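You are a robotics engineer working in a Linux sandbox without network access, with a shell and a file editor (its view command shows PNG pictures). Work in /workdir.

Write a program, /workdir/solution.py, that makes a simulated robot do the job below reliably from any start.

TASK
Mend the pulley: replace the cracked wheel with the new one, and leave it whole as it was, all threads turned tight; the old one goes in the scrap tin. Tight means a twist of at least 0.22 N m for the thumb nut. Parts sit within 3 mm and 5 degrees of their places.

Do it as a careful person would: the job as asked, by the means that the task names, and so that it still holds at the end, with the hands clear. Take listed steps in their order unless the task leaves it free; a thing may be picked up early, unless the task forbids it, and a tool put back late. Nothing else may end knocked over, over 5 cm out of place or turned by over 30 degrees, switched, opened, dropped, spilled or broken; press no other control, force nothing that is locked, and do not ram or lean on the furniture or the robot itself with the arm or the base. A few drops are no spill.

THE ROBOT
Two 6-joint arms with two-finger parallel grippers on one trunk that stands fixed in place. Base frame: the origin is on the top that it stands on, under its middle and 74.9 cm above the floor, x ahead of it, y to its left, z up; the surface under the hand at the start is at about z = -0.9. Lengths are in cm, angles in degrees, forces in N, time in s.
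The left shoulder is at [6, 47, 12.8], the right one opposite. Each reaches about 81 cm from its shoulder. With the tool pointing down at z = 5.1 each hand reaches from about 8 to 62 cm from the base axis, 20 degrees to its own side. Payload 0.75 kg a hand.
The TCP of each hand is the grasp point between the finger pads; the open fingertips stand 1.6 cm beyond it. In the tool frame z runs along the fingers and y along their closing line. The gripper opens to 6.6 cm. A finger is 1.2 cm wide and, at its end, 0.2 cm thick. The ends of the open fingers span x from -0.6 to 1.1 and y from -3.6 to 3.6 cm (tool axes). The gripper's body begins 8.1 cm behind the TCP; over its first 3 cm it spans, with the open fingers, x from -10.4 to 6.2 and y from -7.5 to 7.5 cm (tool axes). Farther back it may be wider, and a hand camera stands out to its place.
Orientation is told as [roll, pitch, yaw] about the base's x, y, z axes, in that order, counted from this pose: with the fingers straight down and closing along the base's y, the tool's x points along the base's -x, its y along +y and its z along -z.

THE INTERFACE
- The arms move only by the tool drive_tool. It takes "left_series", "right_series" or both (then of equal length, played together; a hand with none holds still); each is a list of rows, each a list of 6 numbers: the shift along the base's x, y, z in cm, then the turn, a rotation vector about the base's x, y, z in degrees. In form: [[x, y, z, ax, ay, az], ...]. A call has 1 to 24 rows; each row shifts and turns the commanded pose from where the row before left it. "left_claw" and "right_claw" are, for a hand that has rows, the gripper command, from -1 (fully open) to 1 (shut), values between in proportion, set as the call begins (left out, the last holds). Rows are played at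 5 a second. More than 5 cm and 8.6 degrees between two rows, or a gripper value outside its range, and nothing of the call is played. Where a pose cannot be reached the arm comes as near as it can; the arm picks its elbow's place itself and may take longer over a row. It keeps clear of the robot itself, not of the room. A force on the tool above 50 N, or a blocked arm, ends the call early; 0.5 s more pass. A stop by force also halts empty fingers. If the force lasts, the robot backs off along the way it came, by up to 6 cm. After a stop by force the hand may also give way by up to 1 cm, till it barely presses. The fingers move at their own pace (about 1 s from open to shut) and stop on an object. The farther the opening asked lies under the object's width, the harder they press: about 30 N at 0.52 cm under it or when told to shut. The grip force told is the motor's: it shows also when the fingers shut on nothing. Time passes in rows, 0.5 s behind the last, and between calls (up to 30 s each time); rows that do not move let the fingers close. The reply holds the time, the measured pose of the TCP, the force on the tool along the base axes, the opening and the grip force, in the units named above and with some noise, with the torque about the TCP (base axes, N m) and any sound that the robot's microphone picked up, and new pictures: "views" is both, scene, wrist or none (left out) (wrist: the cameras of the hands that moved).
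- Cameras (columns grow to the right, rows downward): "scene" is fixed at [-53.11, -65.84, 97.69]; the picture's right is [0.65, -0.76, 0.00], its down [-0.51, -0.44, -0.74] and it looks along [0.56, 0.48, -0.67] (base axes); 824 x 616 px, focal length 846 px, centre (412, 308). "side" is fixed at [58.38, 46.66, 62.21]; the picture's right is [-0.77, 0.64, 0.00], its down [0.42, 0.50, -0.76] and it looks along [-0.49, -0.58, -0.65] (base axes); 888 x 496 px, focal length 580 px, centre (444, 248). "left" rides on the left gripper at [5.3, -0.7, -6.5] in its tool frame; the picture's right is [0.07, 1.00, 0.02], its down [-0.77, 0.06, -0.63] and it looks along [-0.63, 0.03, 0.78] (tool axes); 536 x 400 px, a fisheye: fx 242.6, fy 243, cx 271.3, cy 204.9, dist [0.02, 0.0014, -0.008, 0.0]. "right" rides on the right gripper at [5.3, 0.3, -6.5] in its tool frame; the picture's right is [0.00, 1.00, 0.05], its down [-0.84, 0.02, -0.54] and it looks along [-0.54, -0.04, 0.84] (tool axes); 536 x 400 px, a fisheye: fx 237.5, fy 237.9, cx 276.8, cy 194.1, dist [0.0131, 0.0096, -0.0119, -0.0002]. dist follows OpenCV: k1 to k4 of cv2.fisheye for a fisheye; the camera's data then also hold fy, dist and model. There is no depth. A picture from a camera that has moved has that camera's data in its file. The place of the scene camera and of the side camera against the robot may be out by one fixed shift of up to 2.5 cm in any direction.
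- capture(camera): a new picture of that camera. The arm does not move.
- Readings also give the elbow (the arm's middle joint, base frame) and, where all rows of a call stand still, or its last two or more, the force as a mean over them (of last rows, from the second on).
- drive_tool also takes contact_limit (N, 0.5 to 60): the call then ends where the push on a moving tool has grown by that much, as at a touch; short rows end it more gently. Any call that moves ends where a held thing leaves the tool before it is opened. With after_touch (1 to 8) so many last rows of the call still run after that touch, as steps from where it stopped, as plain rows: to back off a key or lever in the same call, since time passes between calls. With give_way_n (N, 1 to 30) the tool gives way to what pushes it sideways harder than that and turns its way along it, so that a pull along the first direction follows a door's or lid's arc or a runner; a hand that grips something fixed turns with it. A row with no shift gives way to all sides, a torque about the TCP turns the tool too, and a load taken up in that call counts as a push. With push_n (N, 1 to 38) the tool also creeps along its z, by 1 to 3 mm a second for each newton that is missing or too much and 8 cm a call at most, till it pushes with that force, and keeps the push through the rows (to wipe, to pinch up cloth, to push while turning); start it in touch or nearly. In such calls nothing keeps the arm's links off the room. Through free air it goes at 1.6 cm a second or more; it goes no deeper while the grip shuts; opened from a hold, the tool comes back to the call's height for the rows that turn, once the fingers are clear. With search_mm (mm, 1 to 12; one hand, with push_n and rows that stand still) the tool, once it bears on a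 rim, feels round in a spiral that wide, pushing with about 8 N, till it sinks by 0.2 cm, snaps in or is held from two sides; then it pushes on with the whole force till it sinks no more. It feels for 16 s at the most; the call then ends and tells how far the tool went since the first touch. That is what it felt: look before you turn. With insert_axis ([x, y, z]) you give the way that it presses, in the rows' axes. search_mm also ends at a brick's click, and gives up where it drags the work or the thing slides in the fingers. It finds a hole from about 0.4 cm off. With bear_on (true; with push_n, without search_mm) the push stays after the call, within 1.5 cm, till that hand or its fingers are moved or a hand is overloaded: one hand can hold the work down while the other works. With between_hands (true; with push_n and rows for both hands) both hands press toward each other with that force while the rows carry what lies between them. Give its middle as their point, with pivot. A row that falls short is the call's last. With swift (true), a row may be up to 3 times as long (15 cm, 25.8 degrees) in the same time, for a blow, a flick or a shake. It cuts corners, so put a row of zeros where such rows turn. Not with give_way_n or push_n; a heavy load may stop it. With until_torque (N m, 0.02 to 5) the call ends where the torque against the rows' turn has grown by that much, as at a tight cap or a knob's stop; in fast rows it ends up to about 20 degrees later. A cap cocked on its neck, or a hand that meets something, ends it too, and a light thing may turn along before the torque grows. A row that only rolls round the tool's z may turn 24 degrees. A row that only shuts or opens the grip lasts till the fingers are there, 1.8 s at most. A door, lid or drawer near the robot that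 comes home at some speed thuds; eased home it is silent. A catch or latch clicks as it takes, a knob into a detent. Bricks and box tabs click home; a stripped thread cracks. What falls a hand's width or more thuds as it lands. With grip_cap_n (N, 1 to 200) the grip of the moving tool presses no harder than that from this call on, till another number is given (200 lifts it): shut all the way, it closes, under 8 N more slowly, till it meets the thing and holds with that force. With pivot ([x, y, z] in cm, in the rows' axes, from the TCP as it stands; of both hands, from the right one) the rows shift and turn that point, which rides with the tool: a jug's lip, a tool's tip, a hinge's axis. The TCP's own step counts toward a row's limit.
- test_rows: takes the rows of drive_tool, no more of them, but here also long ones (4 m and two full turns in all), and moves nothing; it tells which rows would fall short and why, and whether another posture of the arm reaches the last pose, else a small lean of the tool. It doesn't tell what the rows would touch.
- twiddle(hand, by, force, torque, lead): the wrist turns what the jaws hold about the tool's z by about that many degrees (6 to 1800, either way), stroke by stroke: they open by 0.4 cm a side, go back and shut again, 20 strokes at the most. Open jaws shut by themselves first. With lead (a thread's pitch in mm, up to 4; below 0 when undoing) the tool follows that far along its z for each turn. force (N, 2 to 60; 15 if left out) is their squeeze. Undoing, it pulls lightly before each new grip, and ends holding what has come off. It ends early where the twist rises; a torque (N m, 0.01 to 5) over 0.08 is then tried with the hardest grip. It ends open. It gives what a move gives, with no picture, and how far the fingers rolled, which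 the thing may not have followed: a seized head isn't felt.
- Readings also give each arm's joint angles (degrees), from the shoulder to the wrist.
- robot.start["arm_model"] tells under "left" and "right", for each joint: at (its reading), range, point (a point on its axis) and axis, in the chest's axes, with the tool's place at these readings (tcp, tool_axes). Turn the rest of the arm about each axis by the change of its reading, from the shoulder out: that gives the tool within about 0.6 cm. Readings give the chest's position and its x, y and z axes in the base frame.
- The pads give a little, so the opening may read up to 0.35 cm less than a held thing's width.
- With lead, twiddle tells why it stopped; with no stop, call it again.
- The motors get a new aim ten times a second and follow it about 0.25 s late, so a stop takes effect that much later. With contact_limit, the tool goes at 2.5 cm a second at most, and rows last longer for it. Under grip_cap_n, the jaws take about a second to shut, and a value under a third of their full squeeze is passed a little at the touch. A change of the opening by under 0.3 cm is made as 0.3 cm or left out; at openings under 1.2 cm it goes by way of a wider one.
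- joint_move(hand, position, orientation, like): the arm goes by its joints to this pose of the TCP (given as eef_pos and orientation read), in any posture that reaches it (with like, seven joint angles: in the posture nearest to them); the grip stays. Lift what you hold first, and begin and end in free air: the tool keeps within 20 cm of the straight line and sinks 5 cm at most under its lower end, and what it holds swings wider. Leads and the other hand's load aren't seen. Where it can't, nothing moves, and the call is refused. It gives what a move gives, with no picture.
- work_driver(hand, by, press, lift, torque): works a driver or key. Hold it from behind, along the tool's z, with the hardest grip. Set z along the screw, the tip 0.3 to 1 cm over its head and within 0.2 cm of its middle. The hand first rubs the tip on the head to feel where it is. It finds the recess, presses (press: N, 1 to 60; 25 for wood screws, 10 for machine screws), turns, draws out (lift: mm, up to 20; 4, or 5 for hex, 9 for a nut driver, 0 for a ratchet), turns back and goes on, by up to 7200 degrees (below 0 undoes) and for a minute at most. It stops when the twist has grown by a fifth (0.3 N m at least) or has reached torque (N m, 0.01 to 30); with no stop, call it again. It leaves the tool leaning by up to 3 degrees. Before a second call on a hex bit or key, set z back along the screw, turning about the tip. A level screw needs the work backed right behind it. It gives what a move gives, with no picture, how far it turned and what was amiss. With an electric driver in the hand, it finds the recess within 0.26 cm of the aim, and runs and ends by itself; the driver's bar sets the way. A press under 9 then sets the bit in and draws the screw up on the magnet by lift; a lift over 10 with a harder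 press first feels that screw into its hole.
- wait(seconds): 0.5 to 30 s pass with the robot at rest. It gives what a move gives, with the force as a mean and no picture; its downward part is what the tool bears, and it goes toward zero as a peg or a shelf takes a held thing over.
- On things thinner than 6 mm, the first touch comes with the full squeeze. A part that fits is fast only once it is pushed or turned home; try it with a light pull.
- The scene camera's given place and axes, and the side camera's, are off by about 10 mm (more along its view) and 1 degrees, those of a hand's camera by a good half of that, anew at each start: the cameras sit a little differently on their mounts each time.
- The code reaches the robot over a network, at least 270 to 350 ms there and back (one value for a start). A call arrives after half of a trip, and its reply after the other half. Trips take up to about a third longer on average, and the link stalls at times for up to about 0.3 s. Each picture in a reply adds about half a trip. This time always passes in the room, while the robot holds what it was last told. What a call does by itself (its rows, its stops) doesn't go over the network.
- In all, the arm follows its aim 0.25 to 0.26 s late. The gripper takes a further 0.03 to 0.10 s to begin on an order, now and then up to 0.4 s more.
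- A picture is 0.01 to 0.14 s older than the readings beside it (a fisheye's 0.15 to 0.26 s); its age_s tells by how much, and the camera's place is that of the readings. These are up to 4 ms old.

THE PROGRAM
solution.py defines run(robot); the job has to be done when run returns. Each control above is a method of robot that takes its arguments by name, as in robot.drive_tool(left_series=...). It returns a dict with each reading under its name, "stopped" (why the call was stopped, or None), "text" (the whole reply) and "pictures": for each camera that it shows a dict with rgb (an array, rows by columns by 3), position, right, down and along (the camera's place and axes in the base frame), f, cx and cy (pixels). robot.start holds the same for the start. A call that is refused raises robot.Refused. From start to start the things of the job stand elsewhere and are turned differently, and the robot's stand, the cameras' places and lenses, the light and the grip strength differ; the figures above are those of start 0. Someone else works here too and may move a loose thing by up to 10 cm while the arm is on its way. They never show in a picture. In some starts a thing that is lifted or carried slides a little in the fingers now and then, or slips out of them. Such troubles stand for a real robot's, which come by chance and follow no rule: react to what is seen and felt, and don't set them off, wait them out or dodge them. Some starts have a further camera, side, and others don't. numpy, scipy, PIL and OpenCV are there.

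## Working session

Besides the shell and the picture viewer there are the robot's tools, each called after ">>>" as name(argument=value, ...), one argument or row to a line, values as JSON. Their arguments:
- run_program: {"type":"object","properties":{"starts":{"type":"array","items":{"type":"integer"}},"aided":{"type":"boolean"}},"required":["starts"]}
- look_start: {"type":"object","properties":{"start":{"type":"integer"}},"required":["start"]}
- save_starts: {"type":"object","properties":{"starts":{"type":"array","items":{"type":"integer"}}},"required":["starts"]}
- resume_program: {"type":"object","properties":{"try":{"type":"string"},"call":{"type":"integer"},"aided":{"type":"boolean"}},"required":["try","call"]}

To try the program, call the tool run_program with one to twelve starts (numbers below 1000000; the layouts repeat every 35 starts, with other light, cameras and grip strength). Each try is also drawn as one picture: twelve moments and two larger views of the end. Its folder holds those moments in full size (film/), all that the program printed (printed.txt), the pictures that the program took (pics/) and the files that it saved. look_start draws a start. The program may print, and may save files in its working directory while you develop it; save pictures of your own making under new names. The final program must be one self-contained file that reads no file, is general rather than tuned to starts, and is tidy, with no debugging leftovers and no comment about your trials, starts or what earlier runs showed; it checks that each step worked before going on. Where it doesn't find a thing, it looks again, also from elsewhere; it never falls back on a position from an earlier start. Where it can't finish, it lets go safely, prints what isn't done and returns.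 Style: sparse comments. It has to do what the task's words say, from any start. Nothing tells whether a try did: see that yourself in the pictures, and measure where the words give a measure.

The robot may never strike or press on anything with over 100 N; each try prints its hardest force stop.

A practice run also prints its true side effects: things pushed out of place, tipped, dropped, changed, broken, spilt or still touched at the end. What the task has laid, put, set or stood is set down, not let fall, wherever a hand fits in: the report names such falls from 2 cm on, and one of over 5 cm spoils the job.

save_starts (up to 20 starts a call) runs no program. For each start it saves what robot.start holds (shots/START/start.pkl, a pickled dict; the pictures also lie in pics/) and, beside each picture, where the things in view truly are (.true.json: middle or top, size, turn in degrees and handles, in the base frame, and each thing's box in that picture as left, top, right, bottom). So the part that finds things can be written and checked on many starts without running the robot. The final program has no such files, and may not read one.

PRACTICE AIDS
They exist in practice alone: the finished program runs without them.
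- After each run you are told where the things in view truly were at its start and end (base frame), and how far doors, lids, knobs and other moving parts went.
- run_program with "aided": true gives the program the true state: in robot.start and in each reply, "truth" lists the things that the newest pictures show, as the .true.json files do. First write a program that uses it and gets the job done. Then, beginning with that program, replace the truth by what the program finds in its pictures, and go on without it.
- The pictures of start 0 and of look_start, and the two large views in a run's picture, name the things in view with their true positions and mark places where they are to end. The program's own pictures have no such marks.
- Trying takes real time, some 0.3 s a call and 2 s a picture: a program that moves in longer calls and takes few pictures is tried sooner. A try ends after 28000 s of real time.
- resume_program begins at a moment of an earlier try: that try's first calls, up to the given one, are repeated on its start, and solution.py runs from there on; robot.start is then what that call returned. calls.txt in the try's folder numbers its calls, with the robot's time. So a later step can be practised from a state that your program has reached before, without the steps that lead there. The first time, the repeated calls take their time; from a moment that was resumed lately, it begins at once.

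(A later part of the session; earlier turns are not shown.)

View /tmp/w.png

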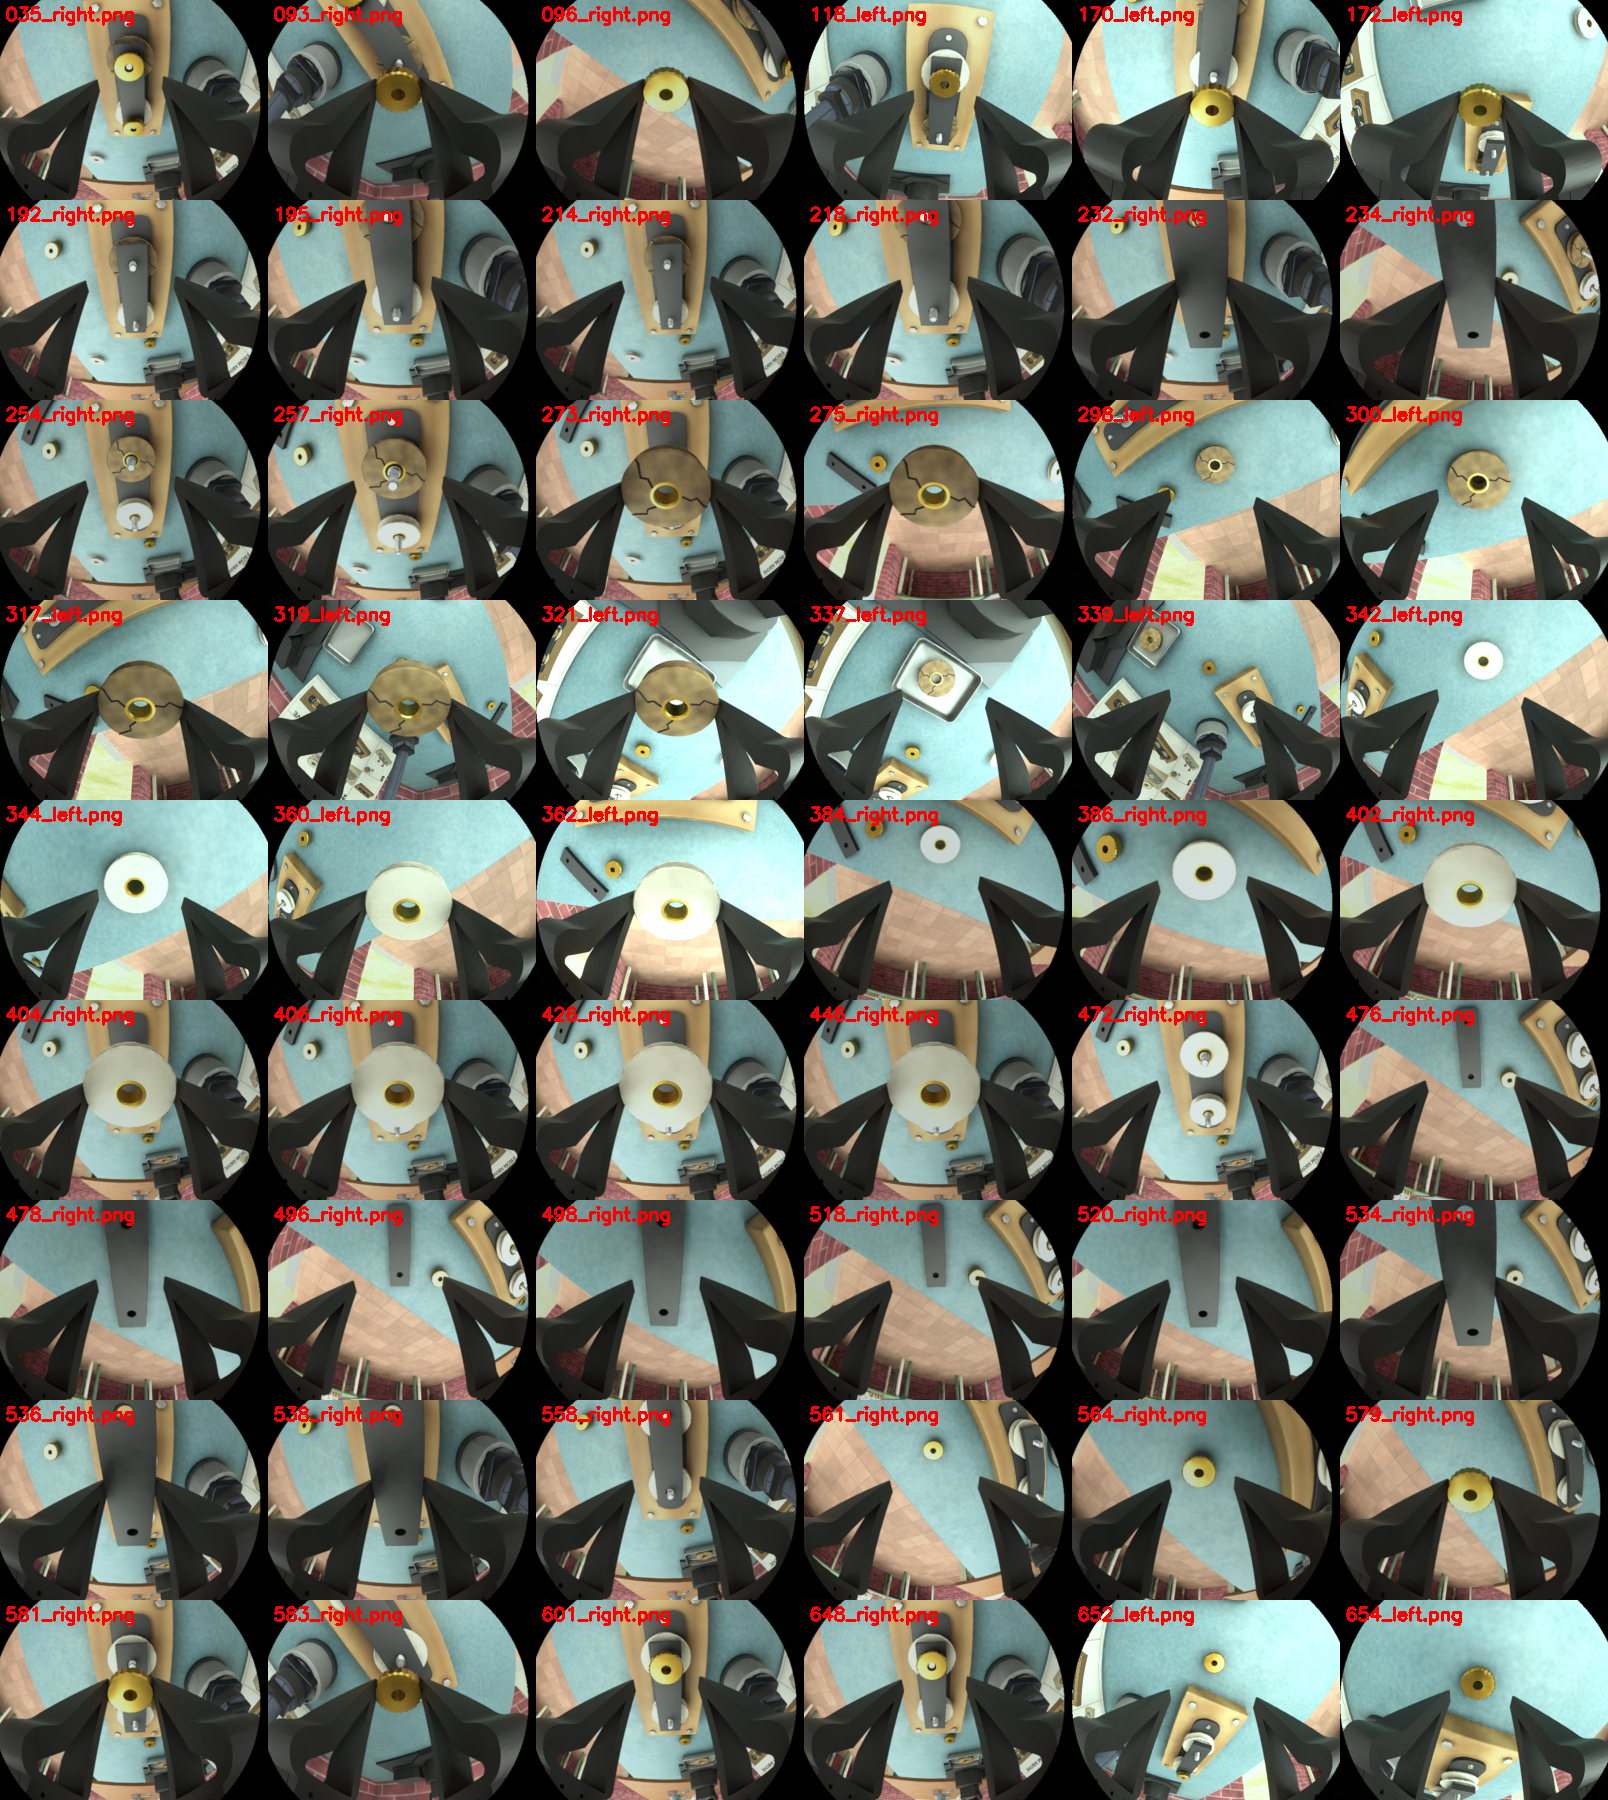

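>>> run_program(
  starts=[316,317,318,319,320,321,322,323,324,325,326,327],
)

```text
start 316: the program ran to its end; ended at 1070 s after 623 calls; force stops 0; side effects: none; picture: runs/033_start316/film.png
truly, at the start (base frame, cm): wheel middle [17.0, 8.2, 4.1], turned -90.0 degrees; wheel middle [10.5, -11.8, 0.4], turned -64.0 degrees; pulley strap middle [17.0, 4.1, 5.4], turned -90.0 degrees; thumb nut middle [17.0, 8.2, 6.6], turned -90.0 degrees; thumb nut middle [17.0, 0.0, 6.6], turned -90.0 degrees; cracked wheel middle [17.0, 0.0, 4.1], turned -90.0 degrees; scrap tin top [32.5, -26.3, 0.1], turned -66.0 degrees; leaflet middle [48.3, 10.4, 12.8], turned -99.0 degrees; scrap tin middle [32.5, -26.3, 1.1], turned -66.0 degrees
truly, at the end (base frame, cm): wheel middle [17.0, 8.2, 4.1], turned -90.0 degrees; wheel middle [17.0, 0.1, 4.1], turned -43.0 degrees; pulley strap middle [17.0, 4.1, 5.4], turned -90.0 degrees; thumb nut middle [17.0, 8.2, 6.6], turned -77.0 degrees; thumb nut middle [17.0, 0.0, 6.6], turned -54.0 degrees; cracked wheel middle [32.3, -26.4, 0.8], turned -126.0 degrees; scrap tin top [32.5, -26.3, 0.1], turned -66.0 degrees; scrap tin middle [32.5, -26.3, 1.1], turned -66.0 degrees; leaflet middle [48.3, 10.4, 12.8], turned -99.0 degrees
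The pulley is mended; its nuts took 0.43 and 0.47 N m.

start 317: the program ran to its end; ended at 1007 s after 573 calls; force stops 0; side effects: none; picture: runs/033_start317/film.png
truly, at the start (base frame, cm): wheel middle [14.6, 12.0, 4.4], turned -84.0 degrees; wheel middle [5.5, -14.9, 0.2], turned 8.0 degrees; pulley strap middle [15.1, 7.3, 5.9], turned -84.0 degrees; thumb nut middle [14.6, 12.0, 7.3], turned -84.0 degrees; thumb nut middle [15.6, 2.6, 7.3], turned -84.0 degrees; cracked wheel middle [15.6, 2.6, 4.4], turned -84.0 degrees; scrap tin top [21.1, -17.2, -0.2], turned -115.0 degrees; leaflet middle [40.6, 0.8, 11.7], turned -78.0 degrees; scrap tin middle [21.1, -17.2, 0.8], turned -115.0 degrees
truly, at the end (base frame, cm): wheel middle [14.6, 12.0, 4.4], turned -84.0 degrees; wheel middle [15.7, 2.6, 4.4], turned 45.0 degrees; pulley strap middle [15.1, 7.2, 5.9], turned -83.0 degrees; thumb nut middle [14.6, 12.0, 7.3], turned 112.0 degrees; thumb nut middle [15.6, 2.6, 7.3], turned -2.0 degrees; cracked wheel middle [21.3, -17.5, 0.6], turned -176.0 degrees; scrap tin top [21.1, -17.2, -0.2], turned -115.0 degrees; scrap tin middle [21.1, -17.2, 0.8], turned -115.0 degrees; leaflet middle [40.6, 0.8, 11.7], turned -78.0 degrees
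The pulley is mended; its nuts took 0.46 and 0.48 N m.

start 318: the program ran to its end; ended at 1184 s after 719 calls; force stops 0; side effects: none; picture: runs/033_start318/film.png
truly, at the start (base frame, cm): wheel middle [28.9, -4.0, 0.3], turned -78.0 degrees; wheel middle [15.8, 8.7, 4.1], turned -83.0 degrees; pulley strap middle [15.3, 13.0, 5.5], turned -83.0 degrees; thumb nut middle [14.8, 17.3, 6.8], turned -83.0 degrees; thumb nut middle [15.8, 8.7, 6.8], turned -83.0 degrees; cracked wheel middle [14.8, 17.3, 4.1], turned -83.0 degrees; scrap tin top [31.8, -17.1, -0.1], turned -110.0 degrees; leaflet middle [39.5, 23.6, 12.8], turned -90.0 degrees; scrap tin middle [31.8, -17.1, 0.9], turned -110.0 degrees
truly, at the end (base frame, cm): wheel middle [14.7, 17.3, 4.1], turned -81.0 degrees; wheel middle [15.8, 8.7, 4.1], turned -83.0 degrees; pulley strap middle [15.2, 12.9, 5.5], turned -83.0 degrees; thumb nut middle [14.8, 17.3, 6.8], turned 12.0 degrees; thumb nut middle [15.8, 8.7, 6.8], turned -6.0 degrees; cracked wheel middle [31.3, -16.7, 0.7], turned -163.0 degrees; scrap tin top [31.8, -17.1, -0.1], turned -110.0 degrees; leaflet middle [39.5, 23.6, 12.8], turned -90.0 degrees; scrap tin middle [31.8, -17.1, 0.9], turned -110.0 degrees
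The pulley is mended; its nuts took 0.47 and 0.44 N m.

start 319: the program ran to its end; ended at 1204 s after 690 calls; force stops 0; side effects: none; picture: runs/033_start319/film.png
truly, at the start (base frame, cm): wheel middle [8.5, -13.1, 0.5], turned -122.0 degrees; wheel middle [16.6, -0.1, 4.1], turned -88.0 degrees; pulley strap middle [16.5, 4.0, 5.4], turned -88.0 degrees; thumb nut middle [16.4, 8.1, 6.6], turned -88.0 degrees; thumb nut middle [16.6, -0.1, 6.6], turned -88.0 degrees; cracked wheel middle [16.4, 8.1, 4.1], turned -88.0 degrees; scrap tin top [32.5, -24.1, 0.2], turned -85.0 degrees; leaflet middle [39.0, 17.0, 13.2], turned -102.0 degrees; scrap tin middle [32.5, -24.1, 1.1], turned -85.0 degrees
truly, at the end (base frame, cm): wheel middle [16.3, 8.1, 4.1], turned 69.0 degrees; wheel middle [16.6, -0.1, 4.1], turned -88.0 degrees; pulley strap middle [16.4, 4.0, 5.4], turned -88.0 degrees; thumb nut middle [16.4, 8.1, 6.6], turned -45.0 degrees; thumb nut middle [16.6, -0.1, 6.6], turned -27.0 degrees; cracked wheel middle [32.6, -24.5, 0.9], turned 34.0 degrees; scrap tin top [32.6, -24.0, 0.2], turned -85.0 degrees; scrap tin middle [32.6, -24.0, 1.1], turned -85.0 degrees; leaflet middle [39.0, 17.0, 13.2], turned -102.0 degrees
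The pulley is mended; its nuts took 0.46 and 0.43 N m.

start 320: the program ran to its end; ended at 1135 s after 657 calls; force stops 0; side effects: none; picture: runs/033_start320/film.png
truly, at the start (base frame, cm): wheel middle [8.4, -12.5, -0.2], turned -92.0 degrees; wheel middle [13.7, 5.6, 3.9], turned -85.0 degrees; pulley strap middle [13.4, 10.2, 5.4], turned -85.0 degrees; thumb nut middle [13.0, 14.8, 6.7], turned -85.0 degrees; thumb nut middle [13.7, 5.6, 6.7], turned -85.0 degrees; cracked wheel middle [13.0, 14.8, 3.9], turned -85.0 degrees; scrap tin top [19.8, -15.2, -0.6], turned -75.0 degrees; leaflet middle [42.6, 5.6, 13.1], turned -80.0 degrees; scrap tin middle [19.8, -15.2, 0.3], turned -75.0 degrees
truly, at the end (base frame, cm): wheel middle [13.0, 14.8, 3.9], turned -178.0 degrees; wheel middle [13.7, 5.6, 3.9], turned -85.0 degrees; pulley strap middle [13.4, 10.1, 5.4], turned -85.0 degrees; thumb nut middle [13.0, 14.8, 6.7], turned -44.0 degrees; thumb nut middle [13.7, 5.6, 6.7], turned -52.0 degrees; cracked wheel middle [19.8, -14.7, 0.2], turned 55.0 degrees; scrap tin top [19.8, -15.2, -0.6], turned -75.0 degrees; scrap tin middle [19.8, -15.2, 0.3], turned -75.0 degrees; leaflet middle [42.6, 5.6, 13.1], turned -80.0 degrees
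Trying again: the new wheel is not seen under the hand
The pulley is mended; its nuts took 0.44 and 0.49 N m.

start 321: the program ran to its end; ended at 1400 s after 775 calls; force stops 0; side effects: none; picture: runs/033_start321/film.png
truly, at the start (base frame, cm): wheel middle [3.8, -14.3, 0.7], turned -138.0 degrees; wheel middle [17.4, -1.0, 4.4], turned -94.0 degrees; pulley strap middle [17.7, 3.2, 5.8], turned -94.0 degrees; thumb nut middle [18.0, 7.4, 7.1], turned -94.0 degrees; thumb nut middle [17.4, -1.0, 7.1], turned -94.0 degrees; cracked wheel middle [18.0, 7.4, 4.4], turned -94.0 degrees; scrap tin top [25.0, -22.1, 0.4], turned 102.0 degrees; leaflet middle [49.3, -8.2, 13.0], turned -103.0 degrees; scrap tin middle [25.0, -22.1, 1.3], turned 102.0 degrees
truly, at the end (base frame, cm): wheel middle [18.0, 7.4, 4.4], turned -128.0 degrees; wheel middle [17.4, -1.0, 4.4], turned -94.0 degrees; pulley strap middle [17.7, 3.1, 5.8], turned -94.0 degrees; thumb nut middle [18.0, 7.4, 7.1], turned -138.0 degrees; thumb nut middle [17.4, -1.0, 7.1], turned 72.0 degrees; cracked wheel middle [24.6, -22.2, 1.1], turned -62.0 degrees; scrap tin top [25.0, -22.1, 0.4], turned 102.0 degrees; scrap tin middle [25.0, -22.1, 1.3], turned 102.0 degrees; leaflet middle [49.3, -8.2, 13.0], turned -103.0 degrees
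Trying again: stopped in row 5 (right hand): the held thing left the tool; the commanded pose is now the measured one
Trying again: the new wheel is not seen under the hand
The pulley is mended; its nuts took 0.43 and 0.47 N m.

start 322: the program ran to its end; ended at 1184 s after 713 calls; force stops 0; side effects: none; picture: runs/033_start322/film.png
truly, at the start (base frame, cm): wheel middle [16.8, 17.4, 4.1], turned -84.0 degrees; wheel middle [18.4, -7.6, 0.2], turned -33.0 degrees; pulley strap middle [17.3, 13.1, 5.6], turned -84.0 degrees; thumb nut middle [16.8, 17.4, 6.9], turned -84.0 degrees; thumb nut middle [17.7, 8.7, 6.9], turned -84.0 degrees; cracked wheel middle [17.7, 8.7, 4.1], turned -84.0 degrees; scrap tin top [26.7, -21.3, -0.2], turned -55.0 degrees; leaflet middle [44.4, 12.0, 12.2], turned -89.0 degrees; scrap tin middle [26.7, -21.3, 0.8], turned -55.0 degrees
truly, at the end (base frame, cm): wheel middle [16.8, 17.4, 4.1], turned -84.0 degrees; wheel middle [17.7, 8.7, 4.1], turned -8.0 degrees; pulley strap middle [17.2, 13.0, 5.6], turned -84.0 degrees; thumb nut middle [16.8, 17.4, 6.9], turned -128.0 degrees; thumb nut middle [17.7, 8.7, 6.9], turned 28.0 degrees; cracked wheel middle [26.9, -20.8, 0.6], turned 101.0 degrees; scrap tin top [26.7, -21.3, -0.2], turned -55.0 degrees; scrap tin middle [26.7, -21.3, 0.8], turned -55.0 degrees; leaflet middle [44.4, 12.0, 12.2], turned -89.0 degrees
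Trying again: stopped in row 1 (left hand): the held thing left the tool; the commanded pose is now the measured one
Trying again: stopped in row 1 (left hand): the held thing left the tool; the commanded pose is now the measured one
Trying again: the strap is not seen under the hand
The pulley is mended; its nuts took 0.43 and 0.44 N m.

start 323: the program ran to its end; ended at 1161 s after 702 calls; force stops 0; side effects: none; picture: runs/033_start323/film.png
truly, at the start (base frame, cm): wheel middle [13.5, 12.8, 4.7], turned -84.0 degrees; wheel middle [16.1, -21.0, 0.6], turned 107.0 degrees; pulley strap middle [14.0, 8.3, 6.2], turned -84.0 degrees; thumb nut middle [13.5, 12.8, 7.5], turned -84.0 degrees; thumb nut middle [14.5, 3.7, 7.5], turned -84.0 degrees; cracked wheel middle [14.5, 3.7, 4.7], turned -84.0 degrees; scrap tin top [1.6, -25.8, 0.2], turned 90.0 degrees; leaflet middle [46.0, 2.4, 12.7], turned -100.0 degrees; scrap tin middle [1.6, -25.8, 1.2], turned 90.0 degrees
truly, at the end (base frame, cm): wheel middle [13.5, 12.8, 4.7], turned -84.0 degrees; wheel middle [14.5, 3.7, 4.7], turned 132.0 degrees; pulley strap middle [13.9, 8.2, 6.2], turned -84.0 degrees; thumb nut middle [13.5, 12.8, 7.5], turned -18.0 degrees; thumb nut middle [14.5, 3.7, 7.5], turned 62.0 degrees; cracked wheel middle [1.7, -25.9, 1.0], turned -150.0 degrees; scrap tin top [1.6, -25.7, 0.2], turned 90.0 degrees; scrap tin middle [1.6, -25.7, 1.2], turned 90.0 degrees; leaflet middle [46.0, 2.4, 12.7], turned -100.0 degrees
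Trying again: stopped in row 10 (right hand): the held thing left the tool; the commanded pose is now the measured one
Trying again: stopped in row 8 (left hand): the held thing left the tool; the commanded pose is now the measured one
Trying again: stopped in row 12 (left hand): the held thing left the tool; the commanded pose is now the measured one
The pulley is mended; its nuts took 0.53 and 0.43 N m.

start 324: the program ran to its end; ended at 1142 s after 675 calls; force stops 0; side effects: none; picture: runs/033_start324/film.png
truly, at the start (base frame, cm): wheel middle [16.1, 15.4, 3.9], turned -88.0 degrees; wheel middle [11.1, -11.3, 0.2], turned 53.0 degrees; pulley strap middle [16.3, 11.3, 5.2], turned -88.0 degrees; thumb nut middle [16.1, 15.4, 6.4], turned -88.0 degrees; thumb nut middle [16.4, 7.2, 6.4], turned -88.0 degrees; cracked wheel middle [16.4, 7.2, 3.9], turned -88.0 degrees; scrap tin top [28.3, -11.7, -0.1], turned -78.0 degrees; leaflet middle [41.0, 21.6, 12.6], turned -100.0 degrees; scrap tin middle [28.3, -11.7, 0.9], turned -78.0 degrees
truly, at the end (base frame, cm): wheel middle [16.1, 15.4, 3.9], turned -88.0 degrees; wheel middle [16.4, 7.2, 3.9], turned 54.0 degrees; pulley strap middle [16.3, 11.2, 5.2], turned -87.0 degrees; thumb nut middle [16.1, 15.4, 6.4], turned -106.0 degrees; thumb nut middle [16.4, 7.2, 6.4], turned -96.0 degrees; cracked wheel middle [27.6, -11.2, 0.6], turned -109.0 degrees; scrap tin top [28.0, -11.5, -0.1], turned -79.0 degrees; leaflet middle [41.0, 21.6, 12.6], turned -100.0 degrees; scrap tin middle [28.0, -11.5, 0.9], turned -79.0 degrees
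Trying again: the thumb nut is not seen under the hand
The pulley is mended; its nuts took 0.47 and 0.44 N m.

start 325: the program ran to its end; ended at 1139 s after 649 calls; force stops 0; side effects: none; picture: runs/033_start325/film.png
truly, at the start (base frame, cm): wheel middle [17.9, 11.0, 4.9], turned -84.0 degrees; wheel middle [33.0, -9.1, 0.7], turned 52.0 degrees; pulley strap middle [18.4, 6.3, 6.5], turned -84.0 degrees; thumb nut middle [17.9, 11.0, 7.9], turned -84.0 degrees; thumb nut middle [18.9, 1.6, 7.9], turned -84.0 degrees; cracked wheel middle [18.9, 1.6, 4.9], turned -84.0 degrees; scrap tin top [19.0, -25.6, 0.2], turned -115.0 degrees; leaflet middle [52.1, 7.2, 13.6], turned -82.0 degrees; scrap tin middle [19.0, -25.6, 1.2], turned -115.0 degrees
truly, at the end (base frame, cm): wheel middle [17.9, 11.0, 4.9], turned -84.0 degrees; wheel middle [18.9, 1.6, 4.9], turned 107.0 degrees; pulley strap middle [18.5, 6.2, 6.5], turned -84.0 degrees; thumb nut middle [17.9, 11.0, 7.9], turned 62.0 degrees; thumb nut middle [18.9, 1.6, 7.9], turned 60.0 degrees; cracked wheel middle [19.2, -25.6, 1.0], turned -55.0 degrees; scrap tin top [19.0, -25.6, 0.2], turned -115.0 degrees; scrap tin middle [19.0, -25.6, 1.2], turned -115.0 degrees; leaflet middle [52.1, 7.2, 13.6], turned -82.0 degrees
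The pulley is mended; its nuts took 0.49 and 0.46 N m.

start 326: the program ran to its end; ended at 1135 s after 632 calls; force stops 0; side effects: none; picture: runs/033_start326/film.png
truly, at the start (base frame, cm): wheel middle [18.5, 15.3, 4.4], turned -91.0 degrees; wheel middle [4.9, 12.2, 0.2], turned -154.0 degrees; pulley strap middle [18.4, 10.6, 5.9], turned -91.0 degrees; thumb nut middle [18.5, 15.3, 7.3], turned -91.0 degrees; thumb nut middle [18.4, 5.9, 7.3], turned -91.0 degrees; cracked wheel middle [18.4, 5.9, 4.4], turned -91.0 degrees; scrap tin top [8.0, -22.2, -0.2], turned 39.0 degrees; leaflet middle [44.6, 1.4, 12.0], turned -70.0 degrees; scrap tin middle [8.0, -22.2, 0.7], turned 39.0 degrees
truly, at the end (base frame, cm): wheel middle [18.5, 15.3, 4.4], turned -91.0 degrees; wheel middle [18.4, 5.9, 4.4], turned -76.0 degrees; pulley strap middle [18.4, 10.5, 5.9], turned -91.0 degrees; thumb nut middle [18.5, 15.3, 7.3], turned 113.0 degrees; thumb nut middle [18.4, 5.9, 7.3], turned 140.0 degrees; cracked wheel middle [8.2, -22.2, 0.6], turned -82.0 degrees; scrap tin top [8.0, -22.2, -0.2], turned 39.0 degrees; scrap tin middle [8.0, -22.2, 0.7], turned 39.0 degrees; leaflet middle [44.6, 1.4, 12.0], turned -70.0 degrees
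The pulley is mended; its nuts took 0.45 and 0.48 N m.

start 327: the program ran to its end; ended at 948 s after 553 calls; force stops 0; side effects: none; picture: runs/033_start327/film.png
truly, at the start (base frame, cm): wheel middle [13.8, 13.7, 3.8], turned -84.0 degrees; wheel middle [2.6, 16.9, 0.1], turned 36.0 degrees; pulley strap middle [14.2, 9.5, 5.2], turned -84.0 degrees; thumb nut middle [13.8, 13.7, 6.4], turned -84.0 degrees; thumb nut middle [14.7, 5.3, 6.4], turned -84.0 degrees; cracked wheel middle [14.7, 5.3, 3.8], turned -84.0 degrees; scrap tin top [24.6, -24.2, -0.2], turned -111.0 degrees; leaflet middle [41.4, 16.5, 12.5], turned -75.0 degrees; scrap tin middle [24.6, -24.2, 0.7], turned -111.0 degrees
truly, at the end (base frame, cm): wheel middle [13.8, 13.7, 3.8], turned -84.0 degrees; wheel middle [14.7, 5.4, 3.8], turned 111.0 degrees; pulley strap middle [14.3, 9.5, 5.2], turned -84.0 degrees; thumb nut middle [13.8, 13.7, 6.4], turned -127.0 degrees; thumb nut middle [14.7, 5.3, 6.4], turned -62.0 degrees; cracked wheel middle [24.3, -23.9, 0.5], turned -171.0 degrees; scrap tin top [24.6, -24.2, -0.2], turned -111.0 degrees; scrap tin middle [24.6, -24.2, 0.7], turned -111.0 degrees; leaflet middle [41.4, 16.5, 12.5], turned -75.0 degrees
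The pulley is mended; its nuts took 0.43 and 0.53 N m.
```

>>> run_program(
  starts=[328,329,330,331,332,333,334,335,336,337,338],
)

```text
start 328: the program ran to its end; ended at 1237 s after 687 calls; force stops 0; side effects: none; picture: runs/034_start328/film.png
truly, at the start (base frame, cm): wheel middle [-0.4, -21.9, 0.0], turned 170.0 degrees; wheel middle [14.2, 3.0, 3.9], turned -95.0 degrees; pulley strap middle [14.5, 7.4, 5.4], turned -95.0 degrees; thumb nut middle [14.9, 11.8, 6.6], turned -95.0 degrees; thumb nut middle [14.2, 3.0, 6.6], turned -95.0 degrees; cracked wheel middle [14.9, 11.8, 3.9], turned -95.0 degrees; scrap tin top [12.0, -20.8, -0.3], turned -86.0 degrees; leaflet middle [41.3, 1.9, 12.6], turned -87.0 degrees; scrap tin middle [12.0, -20.8, 0.7], turned -86.0 degrees
truly, at the end (base frame, cm): wheel middle [14.8, 11.8, 3.9], turned 25.0 degrees; wheel middle [14.2, 3.0, 3.9], turned -95.0 degrees; pulley strap middle [14.5, 7.4, 5.4], turned -95.0 degrees; thumb nut middle [14.9, 11.8, 6.6], turned 33.0 degrees; thumb nut middle [14.2, 3.0, 6.6], turned 38.0 degrees; cracked wheel middle [11.9, -20.4, 0.4], turned 45.0 degrees; scrap tin top [12.0, -20.8, -0.3], turned -86.0 degrees; scrap tin middle [12.0, -20.8, 0.7], turned -86.0 degrees; leaflet middle [41.3, 1.9, 12.6], turned -87.0 degrees
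The pulley is mended; its nuts took 0.42 and 0.53 N m.

start 329: the program ran to its end; ended at 1245 s after 707 calls; force stops 0; side effects: none; picture: runs/034_start329/film.png
truly, at the start (base frame, cm): wheel middle [5.2, -12.9, 0.7], turned -89.0 degrees; wheel middle [17.7, 6.8, 4.8], turned -91.0 degrees; pulley strap middle [17.8, 11.4, 6.3], turned -91.0 degrees; thumb nut middle [17.9, 15.9, 7.7], turned -91.0 degrees; thumb nut middle [17.7, 6.8, 7.7], turned -91.0 degrees; cracked wheel middle [17.9, 15.9, 4.8], turned -91.0 degrees; scrap tin top [24.7, -13.3, 0.4], turned -94.0 degrees; leaflet middle [48.1, 3.1, 12.8], turned -79.0 degrees; scrap tin middle [24.7, -13.3, 1.3], turned -94.0 degrees
truly, at the end (base frame, cm): wheel middle [17.9, 16.0, 4.8], turned -64.0 degrees; wheel middle [17.7, 6.8, 4.8], turned -91.0 degrees; pulley strap middle [17.9, 11.3, 6.3], turned -91.0 degrees; thumb nut middle [17.9, 15.9, 7.7], turned -63.0 degrees; thumb nut middle [17.7, 6.8, 7.7], turned -140.0 degrees; cracked wheel middle [25.1, -13.2, 1.1], turned -163.0 degrees; scrap tin top [24.7, -13.3, 0.4], turned -94.0 degrees; scrap tin middle [24.7, -13.3, 1.3], turned -94.0 degrees; leaflet middle [48.1, 3.1, 12.8], turned -79.0 degrees
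Trying again: the thumb nut is not seen under the hand
The pulley is mended; its nuts took 0.42 and 0.45 N m.

start 330: the program ran to its end; ended at 1377 s after 800 calls; force stops 0; side effects: none; picture: runs/034_start330/film.png
truly, at the start (base frame, cm): wheel middle [3.1, -14.9, 0.0], turned -90.0 degrees; wheel middle [15.4, -5.4, 4.0], turned -85.0 degrees; pulley strap middle [15.0, -0.9, 5.5], turned -85.0 degrees; thumb nut middle [14.6, 3.7, 6.8], turned -85.0 degrees; thumb nut middle [15.4, -5.4, 6.8], turned -85.0 degrees; cracked wheel middle [14.6, 3.7, 4.0], turned -85.0 degrees; scrap tin top [14.9, -28.4, -0.4], turned 34.0 degrees; leaflet middle [41.4, -0.8, 11.7], turned -107.0 degrees; scrap tin middle [14.9, -28.4, 0.5], turned 34.0 degrees
truly, at the end (base frame, cm): wheel middle [14.6, 3.7, 4.0], turned -54.0 degrees; wheel middle [15.4, -5.4, 4.0], turned -85.0 degrees; pulley strap middle [15.1, -0.8, 5.5], turned -85.0 degrees; thumb nut middle [14.6, 3.7, 6.8], turned 69.0 degrees; thumb nut middle [15.4, -5.4, 6.8], turned -40.0 degrees; cracked wheel middle [15.4, -28.2, 0.3], turned -87.0 degrees; scrap tin top [14.9, -28.4, -0.4], turned 34.0 degrees; scrap tin middle [14.9, -28.4, 0.5], turned 34.0 degrees; leaflet middle [41.5, -0.9, 11.7], turned -107.0 degrees
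Trying again: the thumb nut is not seen under the hand
Trying again: stopped in row 8 (left hand): the held thing left the tool; the commanded pose is now the measured one
Trying again: the nut is not seen on its stud
The pulley is mended; its nuts took 0.42 and 0.46 N m.

start 331: the program ran to its end; ended at 1056 s after 598 calls; force stops 0; side effects: none; picture: runs/034_start331/film.png
truly, at the start (base frame, cm): wheel middle [17.9, -1.7, 3.5], turned -89.0 degrees; wheel middle [4.8, -9.6, -0.3], turned 133.0 degrees; pulley strap middle [18.0, -5.9, 4.9], turned -89.0 degrees; thumb nut middle [17.9, -1.7, 6.1], turned -89.0 degrees; thumb nut middle [18.1, -10.1, 6.1], turned -89.0 degrees; cracked wheel middle [18.1, -10.1, 3.5], turned -89.0 degrees; scrap tin top [16.9, -25.6, -0.6], turned -74.0 degrees; scrap tin middle [16.9, -25.6, 0.3], turned -74.0 degrees; leaflet middle [45.1, 5.1, 11.6], turned -78.0 degrees
truly, at the end (base frame, cm): wheel middle [17.9, -1.7, 3.5], turned -89.0 degrees; wheel middle [18.1, -10.1, 3.5], turned -106.0 degrees; pulley strap middle [18.0, -5.8, 4.9], turned -89.0 degrees; thumb nut middle [17.9, -1.7, 6.1], turned 52.0 degrees; thumb nut middle [18.1, -10.1, 6.1], turned 50.0 degrees; cracked wheel middle [17.0, -25.5, 0.1], turned -135.0 degrees; scrap tin top [16.9, -25.6, -0.6], turned -74.0 degrees; scrap tin middle [16.9, -25.6, 0.3], turned -74.0 degrees; leaflet middle [45.1, 5.1, 11.6], turned -78.0 degrees
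The pulley is mended; its nuts took 0.46 and 0.54 N m.

start 332: the program ran to its end; ended at 1138 s after 616 calls; force stops 0; side effects: none; picture: runs/034_start332/film.png
truly, at the start (base frame, cm): wheel middle [1.9, -10.7, -0.2], turned -164.0 degrees; wheel middle [16.7, -4.3, 3.7], turned -93.0 degrees; pulley strap middle [16.9, 0.0, 5.1], turned -93.0 degrees; thumb nut middle [17.2, 4.3, 6.3], turned -93.0 degrees; thumb nut middle [16.7, -4.3, 6.3], turned -93.0 degrees; cracked wheel middle [17.2, 4.3, 3.7], turned -93.0 degrees; scrap tin top [19.3, -26.7, -0.5], turned -108.0 degrees; leaflet middle [45.8, 6.9, 12.0], turned -86.0 degrees; scrap tin middle [19.3, -26.7, 0.4], turned -108.0 degrees
truly, at the end (base frame, cm): wheel middle [17.2, 4.3, 3.7], turned 32.0 degrees; wheel middle [16.7, -4.3, 3.7], turned -93.0 degrees; pulley strap middle [17.0, 0.1, 5.1], turned -93.0 degrees; thumb nut middle [17.2, 4.3, 6.3], turned 109.0 degrees; thumb nut middle [16.7, -4.3, 6.3], turned 103.0 degrees; cracked wheel middle [19.5, -25.8, 0.2], turned -167.0 degrees; scrap tin top [19.4, -26.7, -0.5], turned -108.0 degrees; scrap tin middle [19.4, -26.7, 0.4], turned -108.0 degrees; leaflet middle [45.8, 6.9, 12.0], turned -86.0 degrees
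The pulley is mended; its nuts took 0.52 and 0.46 N m.

start 333: the program ran to its end; ended at 1171 s after 653 calls; force stops 0; side effects: none; picture: runs/034_start333/film.png
truly, at the start (base frame, cm): wheel middle [17.7, 7.6, 4.2], turned -89.0 degrees; wheel middle [7.5, -15.5, 0.5], turned 169.0 degrees; pulley strap middle [17.8, 3.3, 5.7], turned -89.0 degrees; thumb nut middle [17.7, 7.6, 6.9], turned -89.0 degrees; thumb nut middle [17.8, -1.0, 6.9], turned -89.0 degrees; cracked wheel middle [17.8, -1.0, 4.2], turned -89.0 degrees; scrap tin top [21.3, -16.0, 0.1], turned 89.0 degrees; leaflet middle [45.2, -7.9, 13.4], turned -93.0 degrees; scrap tin middle [21.3, -16.0, 1.1], turned 89.0 degrees
truly, at the end (base frame, cm): wheel middle [17.7, 7.6, 4.2], turned -89.0 degrees; wheel middle [17.9, -1.0, 4.2], turned 169.0 degrees; pulley strap middle [17.7, 3.3, 5.7], turned -90.0 degrees; thumb nut middle [17.7, 7.6, 6.9], turned 175.0 degrees; thumb nut middle [17.8, -1.0, 6.9], turned 167.0 degrees; cracked wheel middle [21.5, -15.8, 0.8], turned -151.0 degrees; scrap tin top [21.3, -16.0, 0.1], turned 89.0 degrees; scrap tin middle [21.3, -16.0, 1.1], turned 89.0 degrees; leaflet middle [45.2, -7.9, 13.4], turned -93.0 degrees
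Trying again: the strap is not seen under the hand
The pulley is mended; its nuts took 0.50 and 0.52 N m.

start 334: the program ran to its end; ended at 1233 s after 715 calls; force stops 0; side effects: none; picture: runs/034_start334/film.png
truly, at the start (base frame, cm): wheel middle [4.6, -18.8, -0.1], turned 44.0 degrees; wheel middle [18.4, -1.1, 3.9], turned -84.0 degrees; pulley strap middle [18.0, 3.4, 5.3], turned -84.0 degrees; thumb nut middle [17.6, 7.8, 6.6], turned -84.0 degrees; thumb nut middle [18.4, -1.1, 6.6], turned -84.0 degrees; cracked wheel middle [17.6, 7.8, 3.9], turned -84.0 degrees; scrap tin top [18.6, -20.2, -0.5], turned 171.0 degrees; leaflet middle [42.4, 13.2, 12.8], turned -99.0 degrees; scrap tin middle [18.6, -20.2, 0.5], turned 171.0 degrees
truly, at the end (base frame, cm): wheel middle [17.5, 7.8, 3.9], turned -163.0 degrees; wheel middle [18.4, -1.1, 3.9], turned -84.0 degrees; pulley strap middle [17.9, 3.4, 5.3], turned -84.0 degrees; thumb nut middle [17.6, 7.8, 6.6], turned -63.0 degrees; thumb nut middle [18.4, -1.1, 6.6], turned -64.0 degrees; cracked wheel middle [19.0, -20.4, 0.3], turned 51.0 degrees; scrap tin top [18.6, -20.2, -0.5], turned 171.0 degrees; scrap tin middle [18.6, -20.2, 0.5], turned 171.0 degrees; leaflet middle [42.4, 13.2, 12.8], turned -99.0 degrees
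The pulley is mended; its nuts took 0.50 and 0.44 N m.

start 335: the program ran to its end; ended at 1118 s after 639 calls; force stops 0; side effects: none; picture: runs/034_start335/film.png
truly, at the start (base frame, cm): wheel middle [24.0, -7.0, -0.1], turned -55.0 degrees; wheel middle [10.9, -6.2, 3.5], turned 84.0 degrees; pulley strap middle [10.4, -10.3, 4.9], turned 84.0 degrees; thumb nut middle [10.0, -14.3, 6.1], turned 84.0 degrees; thumb nut middle [10.9, -6.2, 6.1], turned 84.0 degrees; cracked wheel middle [10.0, -14.3, 3.5], turned 84.0 degrees; scrap tin top [13.3, 19.2, -0.4], turned -7.0 degrees; scrap tin middle [13.3, 19.2, 0.6], turned -7.0 degrees
truly, at the end (base frame, cm): wheel middle [10.0, -14.4, 3.5], turned -20.0 degrees; wheel middle [10.9, -6.2, 3.5], turned 84.0 degrees; pulley strap middle [10.5, -10.2, 4.9], turned 84.0 degrees; thumb nut middle [10.0, -14.3, 6.1], turned -17.0 degrees; thumb nut middle [10.9, -6.2, 6.1], turned 72.0 degrees; cracked wheel middle [12.6, 17.9, 0.3], turned 82.0 degrees; scrap tin top [13.2, 19.0, -0.4], turned -7.0 degrees; scrap tin middle [13.2, 19.0, 0.6], turned -7.0 degrees
The pulley is mended; its nuts took 0.45 and 0.44 N m.

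start 336: the program ran to its end; ended at 1131 s after 668 calls; force stops 0; side effects: none; picture: runs/034_start336/film.png
truly, at the start (base frame, cm): wheel middle [13.4, 12.6, 4.0], turned -88.0 degrees; wheel middle [0.2, 13.4, 0.3], turned 123.0 degrees; pulley strap middle [13.5, 8.4, 5.4], turned -88.0 degrees; thumb nut middle [13.4, 12.6, 6.6], turned -88.0 degrees; thumb nut middle [13.7, 4.2, 6.6], turned -88.0 degrees; cracked wheel middle [13.7, 4.2, 4.0], turned -88.0 degrees; scrap tin top [17.8, -15.2, 0.0], turned -112.0 degrees; leaflet middle [42.9, 6.1, 13.8], turned -79.0 degrees; scrap tin middle [17.8, -15.2, 1.0], turned -112.0 degrees
truly, at the end (base frame, cm): wheel middle [13.4, 12.6, 4.0], turned -88.0 degrees; wheel middle [13.6, 4.2, 4.0], turned 76.0 degrees; pulley strap middle [13.5, 8.4, 5.4], turned -88.0 degrees; thumb nut middle [13.4, 12.6, 6.6], turned 146.0 degrees; thumb nut middle [13.7, 4.2, 6.6], turned 140.0 degrees; cracked wheel middle [18.0, -15.3, 0.7], turned -52.0 degrees; scrap tin top [17.8, -15.2, 0.0], turned -112.0 degrees; scrap tin middle [17.8, -15.2, 1.0], turned -112.0 degrees; leaflet middle [42.9, 6.1, 13.8], turned -79.0 degrees
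The pulley is mended; its nuts took 0.45 and 0.46 N m.

start 337: the program ran to its end; ended at 1192 s after 667 calls; force stops 0; side effects: none; picture: runs/034_start337/film.png
truly, at the start (base frame, cm): wheel middle [1.1, -23.4, 0.5], turned -113.0 degrees; wheel middle [17.6, -0.7, 4.4], turned -90.0 degrees; pulley strap middle [17.6, 3.7, 5.9], turned -90.0 degrees; thumb nut middle [17.6, 8.1, 7.1], turned -90.0 degrees; thumb nut middle [17.6, -0.7, 7.1], turned -90.0 degrees; cracked wheel middle [17.6, 8.1, 4.4], turned -90.0 degrees; scrap tin top [27.4, -20.8, 0.2], turned -107.0 degrees; leaflet middle [47.1, 14.8, 12.2], turned -98.0 degrees; scrap tin middle [27.4, -20.8, 1.2], turned -107.0 degrees
truly, at the end (base frame, cm): wheel middle [17.5, 8.1, 4.4], turned 87.0 degrees; wheel middle [17.6, -0.7, 4.4], turned -90.0 degrees; pulley strap middle [17.5, 3.8, 5.9], turned -90.0 degrees; thumb nut middle [17.6, 8.1, 7.1], turned 176.0 degrees; thumb nut middle [17.6, -0.7, 7.1], turned -156.0 degrees; cracked wheel middle [27.3, -21.0, 0.9], turned 44.0 degrees; scrap tin top [27.5, -20.8, 0.2], turned -107.0 degrees; scrap tin middle [27.5, -20.8, 1.2], turned -107.0 degrees; leaflet middle [47.1, 14.8, 12.2], turned -98.0 degrees
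Trying again: the thumb nut is not seen under the hand
The pulley is mended; its nuts took 0.48 and 0.58 N m.

start 338: the program ran to its end; ended at 1112 s after 653 calls; force stops 0; side effects: none; picture: runs/034_start338/film.png
truly, at the start (base frame, cm): wheel middle [31.4, -7.2, 0.3], turned -148.0 degrees; wheel middle [15.5, -6.0, 4.1], turned 94.0 degrees; pulley strap middle [15.8, -10.4, 5.5], turned 94.0 degrees; thumb nut middle [16.1, -14.7, 6.8], turned 94.0 degrees; thumb nut middle [15.5, -6.0, 6.8], turned 94.0 degrees; cracked wheel middle [16.1, -14.7, 4.1], turned 94.0 degrees; scrap tin top [21.6, 17.3, -0.1], turned 165.0 degrees; scrap tin middle [21.6, 17.3, 0.8], turned 165.0 degrees
truly, at the end (base frame, cm): wheel middle [16.2, -14.7, 4.1], turned -117.0 degrees; wheel middle [15.5, -6.0, 4.1], turned 94.0 degrees; pulley strap middle [15.9, -10.4, 5.5], turned 94.0 degrees; thumb nut middle [16.1, -14.7, 6.8], turned -140.0 degrees; thumb nut middle [15.5, -6.0, 6.8], turned -157.0 degrees; cracked wheel middle [21.8, 16.6, 0.6], turned -50.0 degrees; scrap tin top [21.7, 17.2, -0.1], turned 165.0 degrees; scrap tin middle [21.7, 17.2, 0.8], turned 165.0 degrees
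Trying again: the cracked wheel is not seen under the hand
The pulley is mended; its nuts took 0.48 and 0.49 N m.
```

```bash
cd /workdir && md5sum solution.py runs/03[234]_*/solution.py | cut -c1-32 | sort | uniq -c; for k in "left the tool" "not seen under the hand" "askew" "did not go over" "Gave up" "is mended"; do echo "$k: $(grep -l "$k" runs/03[234]_*/printed.txt | wc -l)"; done; cat runs/03[234]_*/printed.txt | grep -o "0\.[0-9][0-9]" | sort | sed -n '1p;$p'; grep -n "^import\|^from\|print(" solution.py; grep -ci "truth\|pickle\|open(\|trial\|debug\|note(" solution.py; grep -o "  # .*\|^ *# [A-Za-z].*" solution.py
```

```text
     36 ba553d2b0b42b5be540a2ab3151a7afb
left the tool: 7
not seen under the hand: 9
askew: 1
did not go over: 1
Gave up: 0
is mended: 35
0.42
0.64
2:import itertools
3:from functools import cached_property
5:import cv2
6:import numpy as np
7:from scipy.ndimage import distance_transform_edt, map_coordinates
8:from scipy.optimize import least_squares
9:from scipy.spatial.transform import Rotation
1165:                print(f"Trying again: {trouble}")
1578:        print(f"The pulley is mended; its nuts took {job.nuts[0].twist:.2f} and {job.nuts[1].twist:.2f} N m.")
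1580:        print(f"Gave up: {trouble}. Not done: {'; '.join(name for name, _ in steps)}.")
1584:        print(f"The hands could not be cleared: {trouble}")
0
# All at scale 1. The pulley stands on the table with x along its board; a part has its foot at z = 0.
# One finger in tool axes, y counted outward from its pad: ridge, tip and far edge.
  # bleaches brass
  # the fingertips' height over its foot
  # where its middle lies in the hand
  # N m: read at the wrist while it runs free, and over that when it was tightened
  # at rest on the edges of knurl and collar
  # how far friction holds a joint short of its aim
  # how far a joint's aim lies over where it comes to rest
  # nearer than this, the hand has to slant to keep off the arm's own base
  # the middle of the pads' ends, in tool axes
# Balls round the hand in tool axes: x, y, z, radius. Those of a finger count y from its pad.
  # the hand's height over the table when it carries
  # as far as the hand can lean either way with its fingertips at the table
  # N m over the twist that is read while a nut runs free
  # ---- moving about
  # so that it goes back the same way round
  # ---- looking
  # a slighter tilt cannot be told from none
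  # ---- taking and putting
  # across the arm's own plane, in which the wrist would pass its dead point
  # it has toppled on by itself
  # keep over the table
  # ---- the threads
  # ---- the whole
            # Tightening one nut slackens the other, so they take turns.
```

View /workdir/runs/034_start330/film.png

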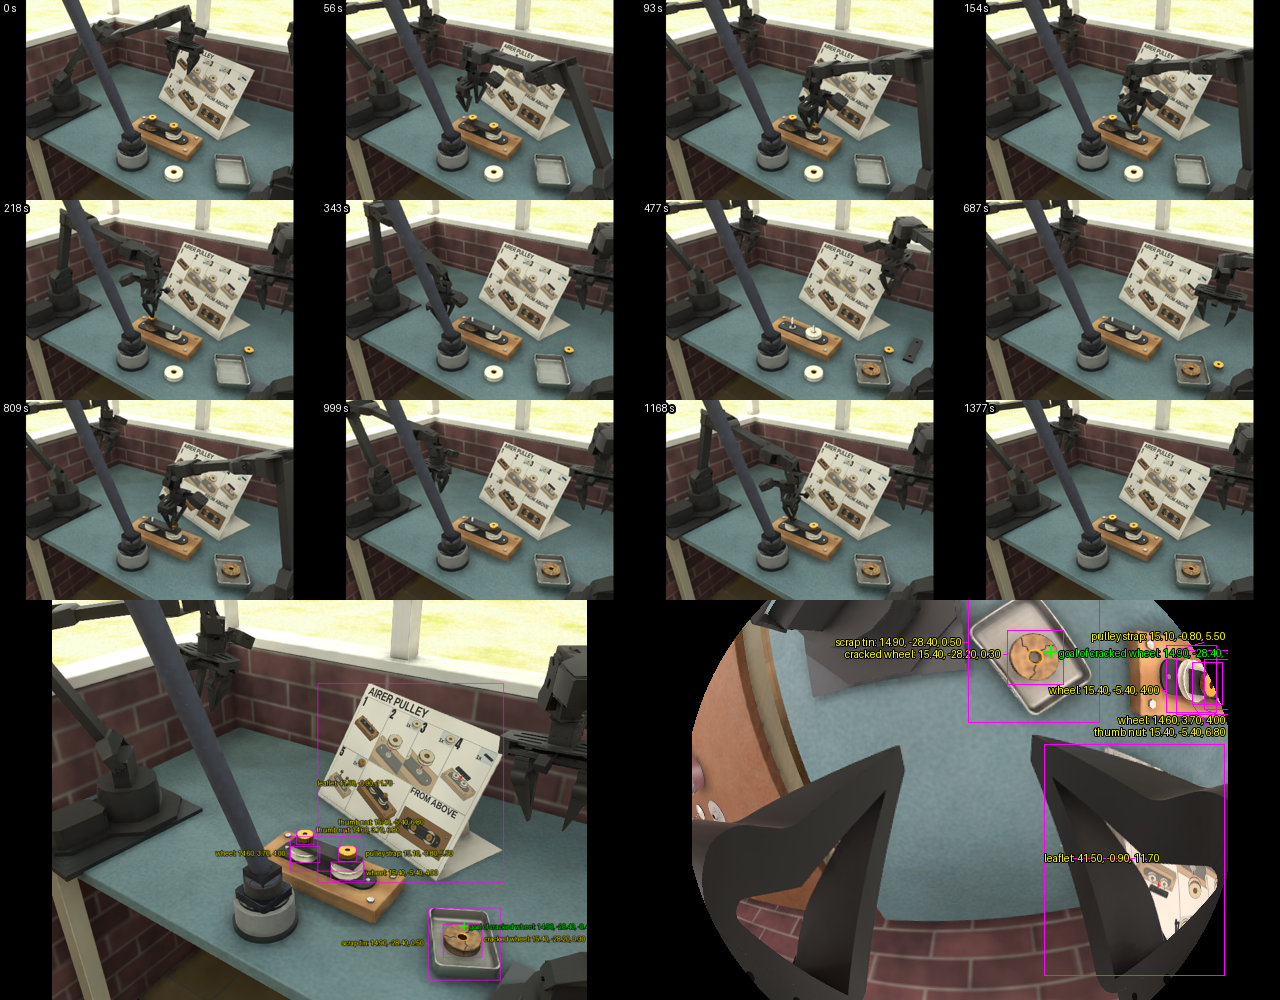

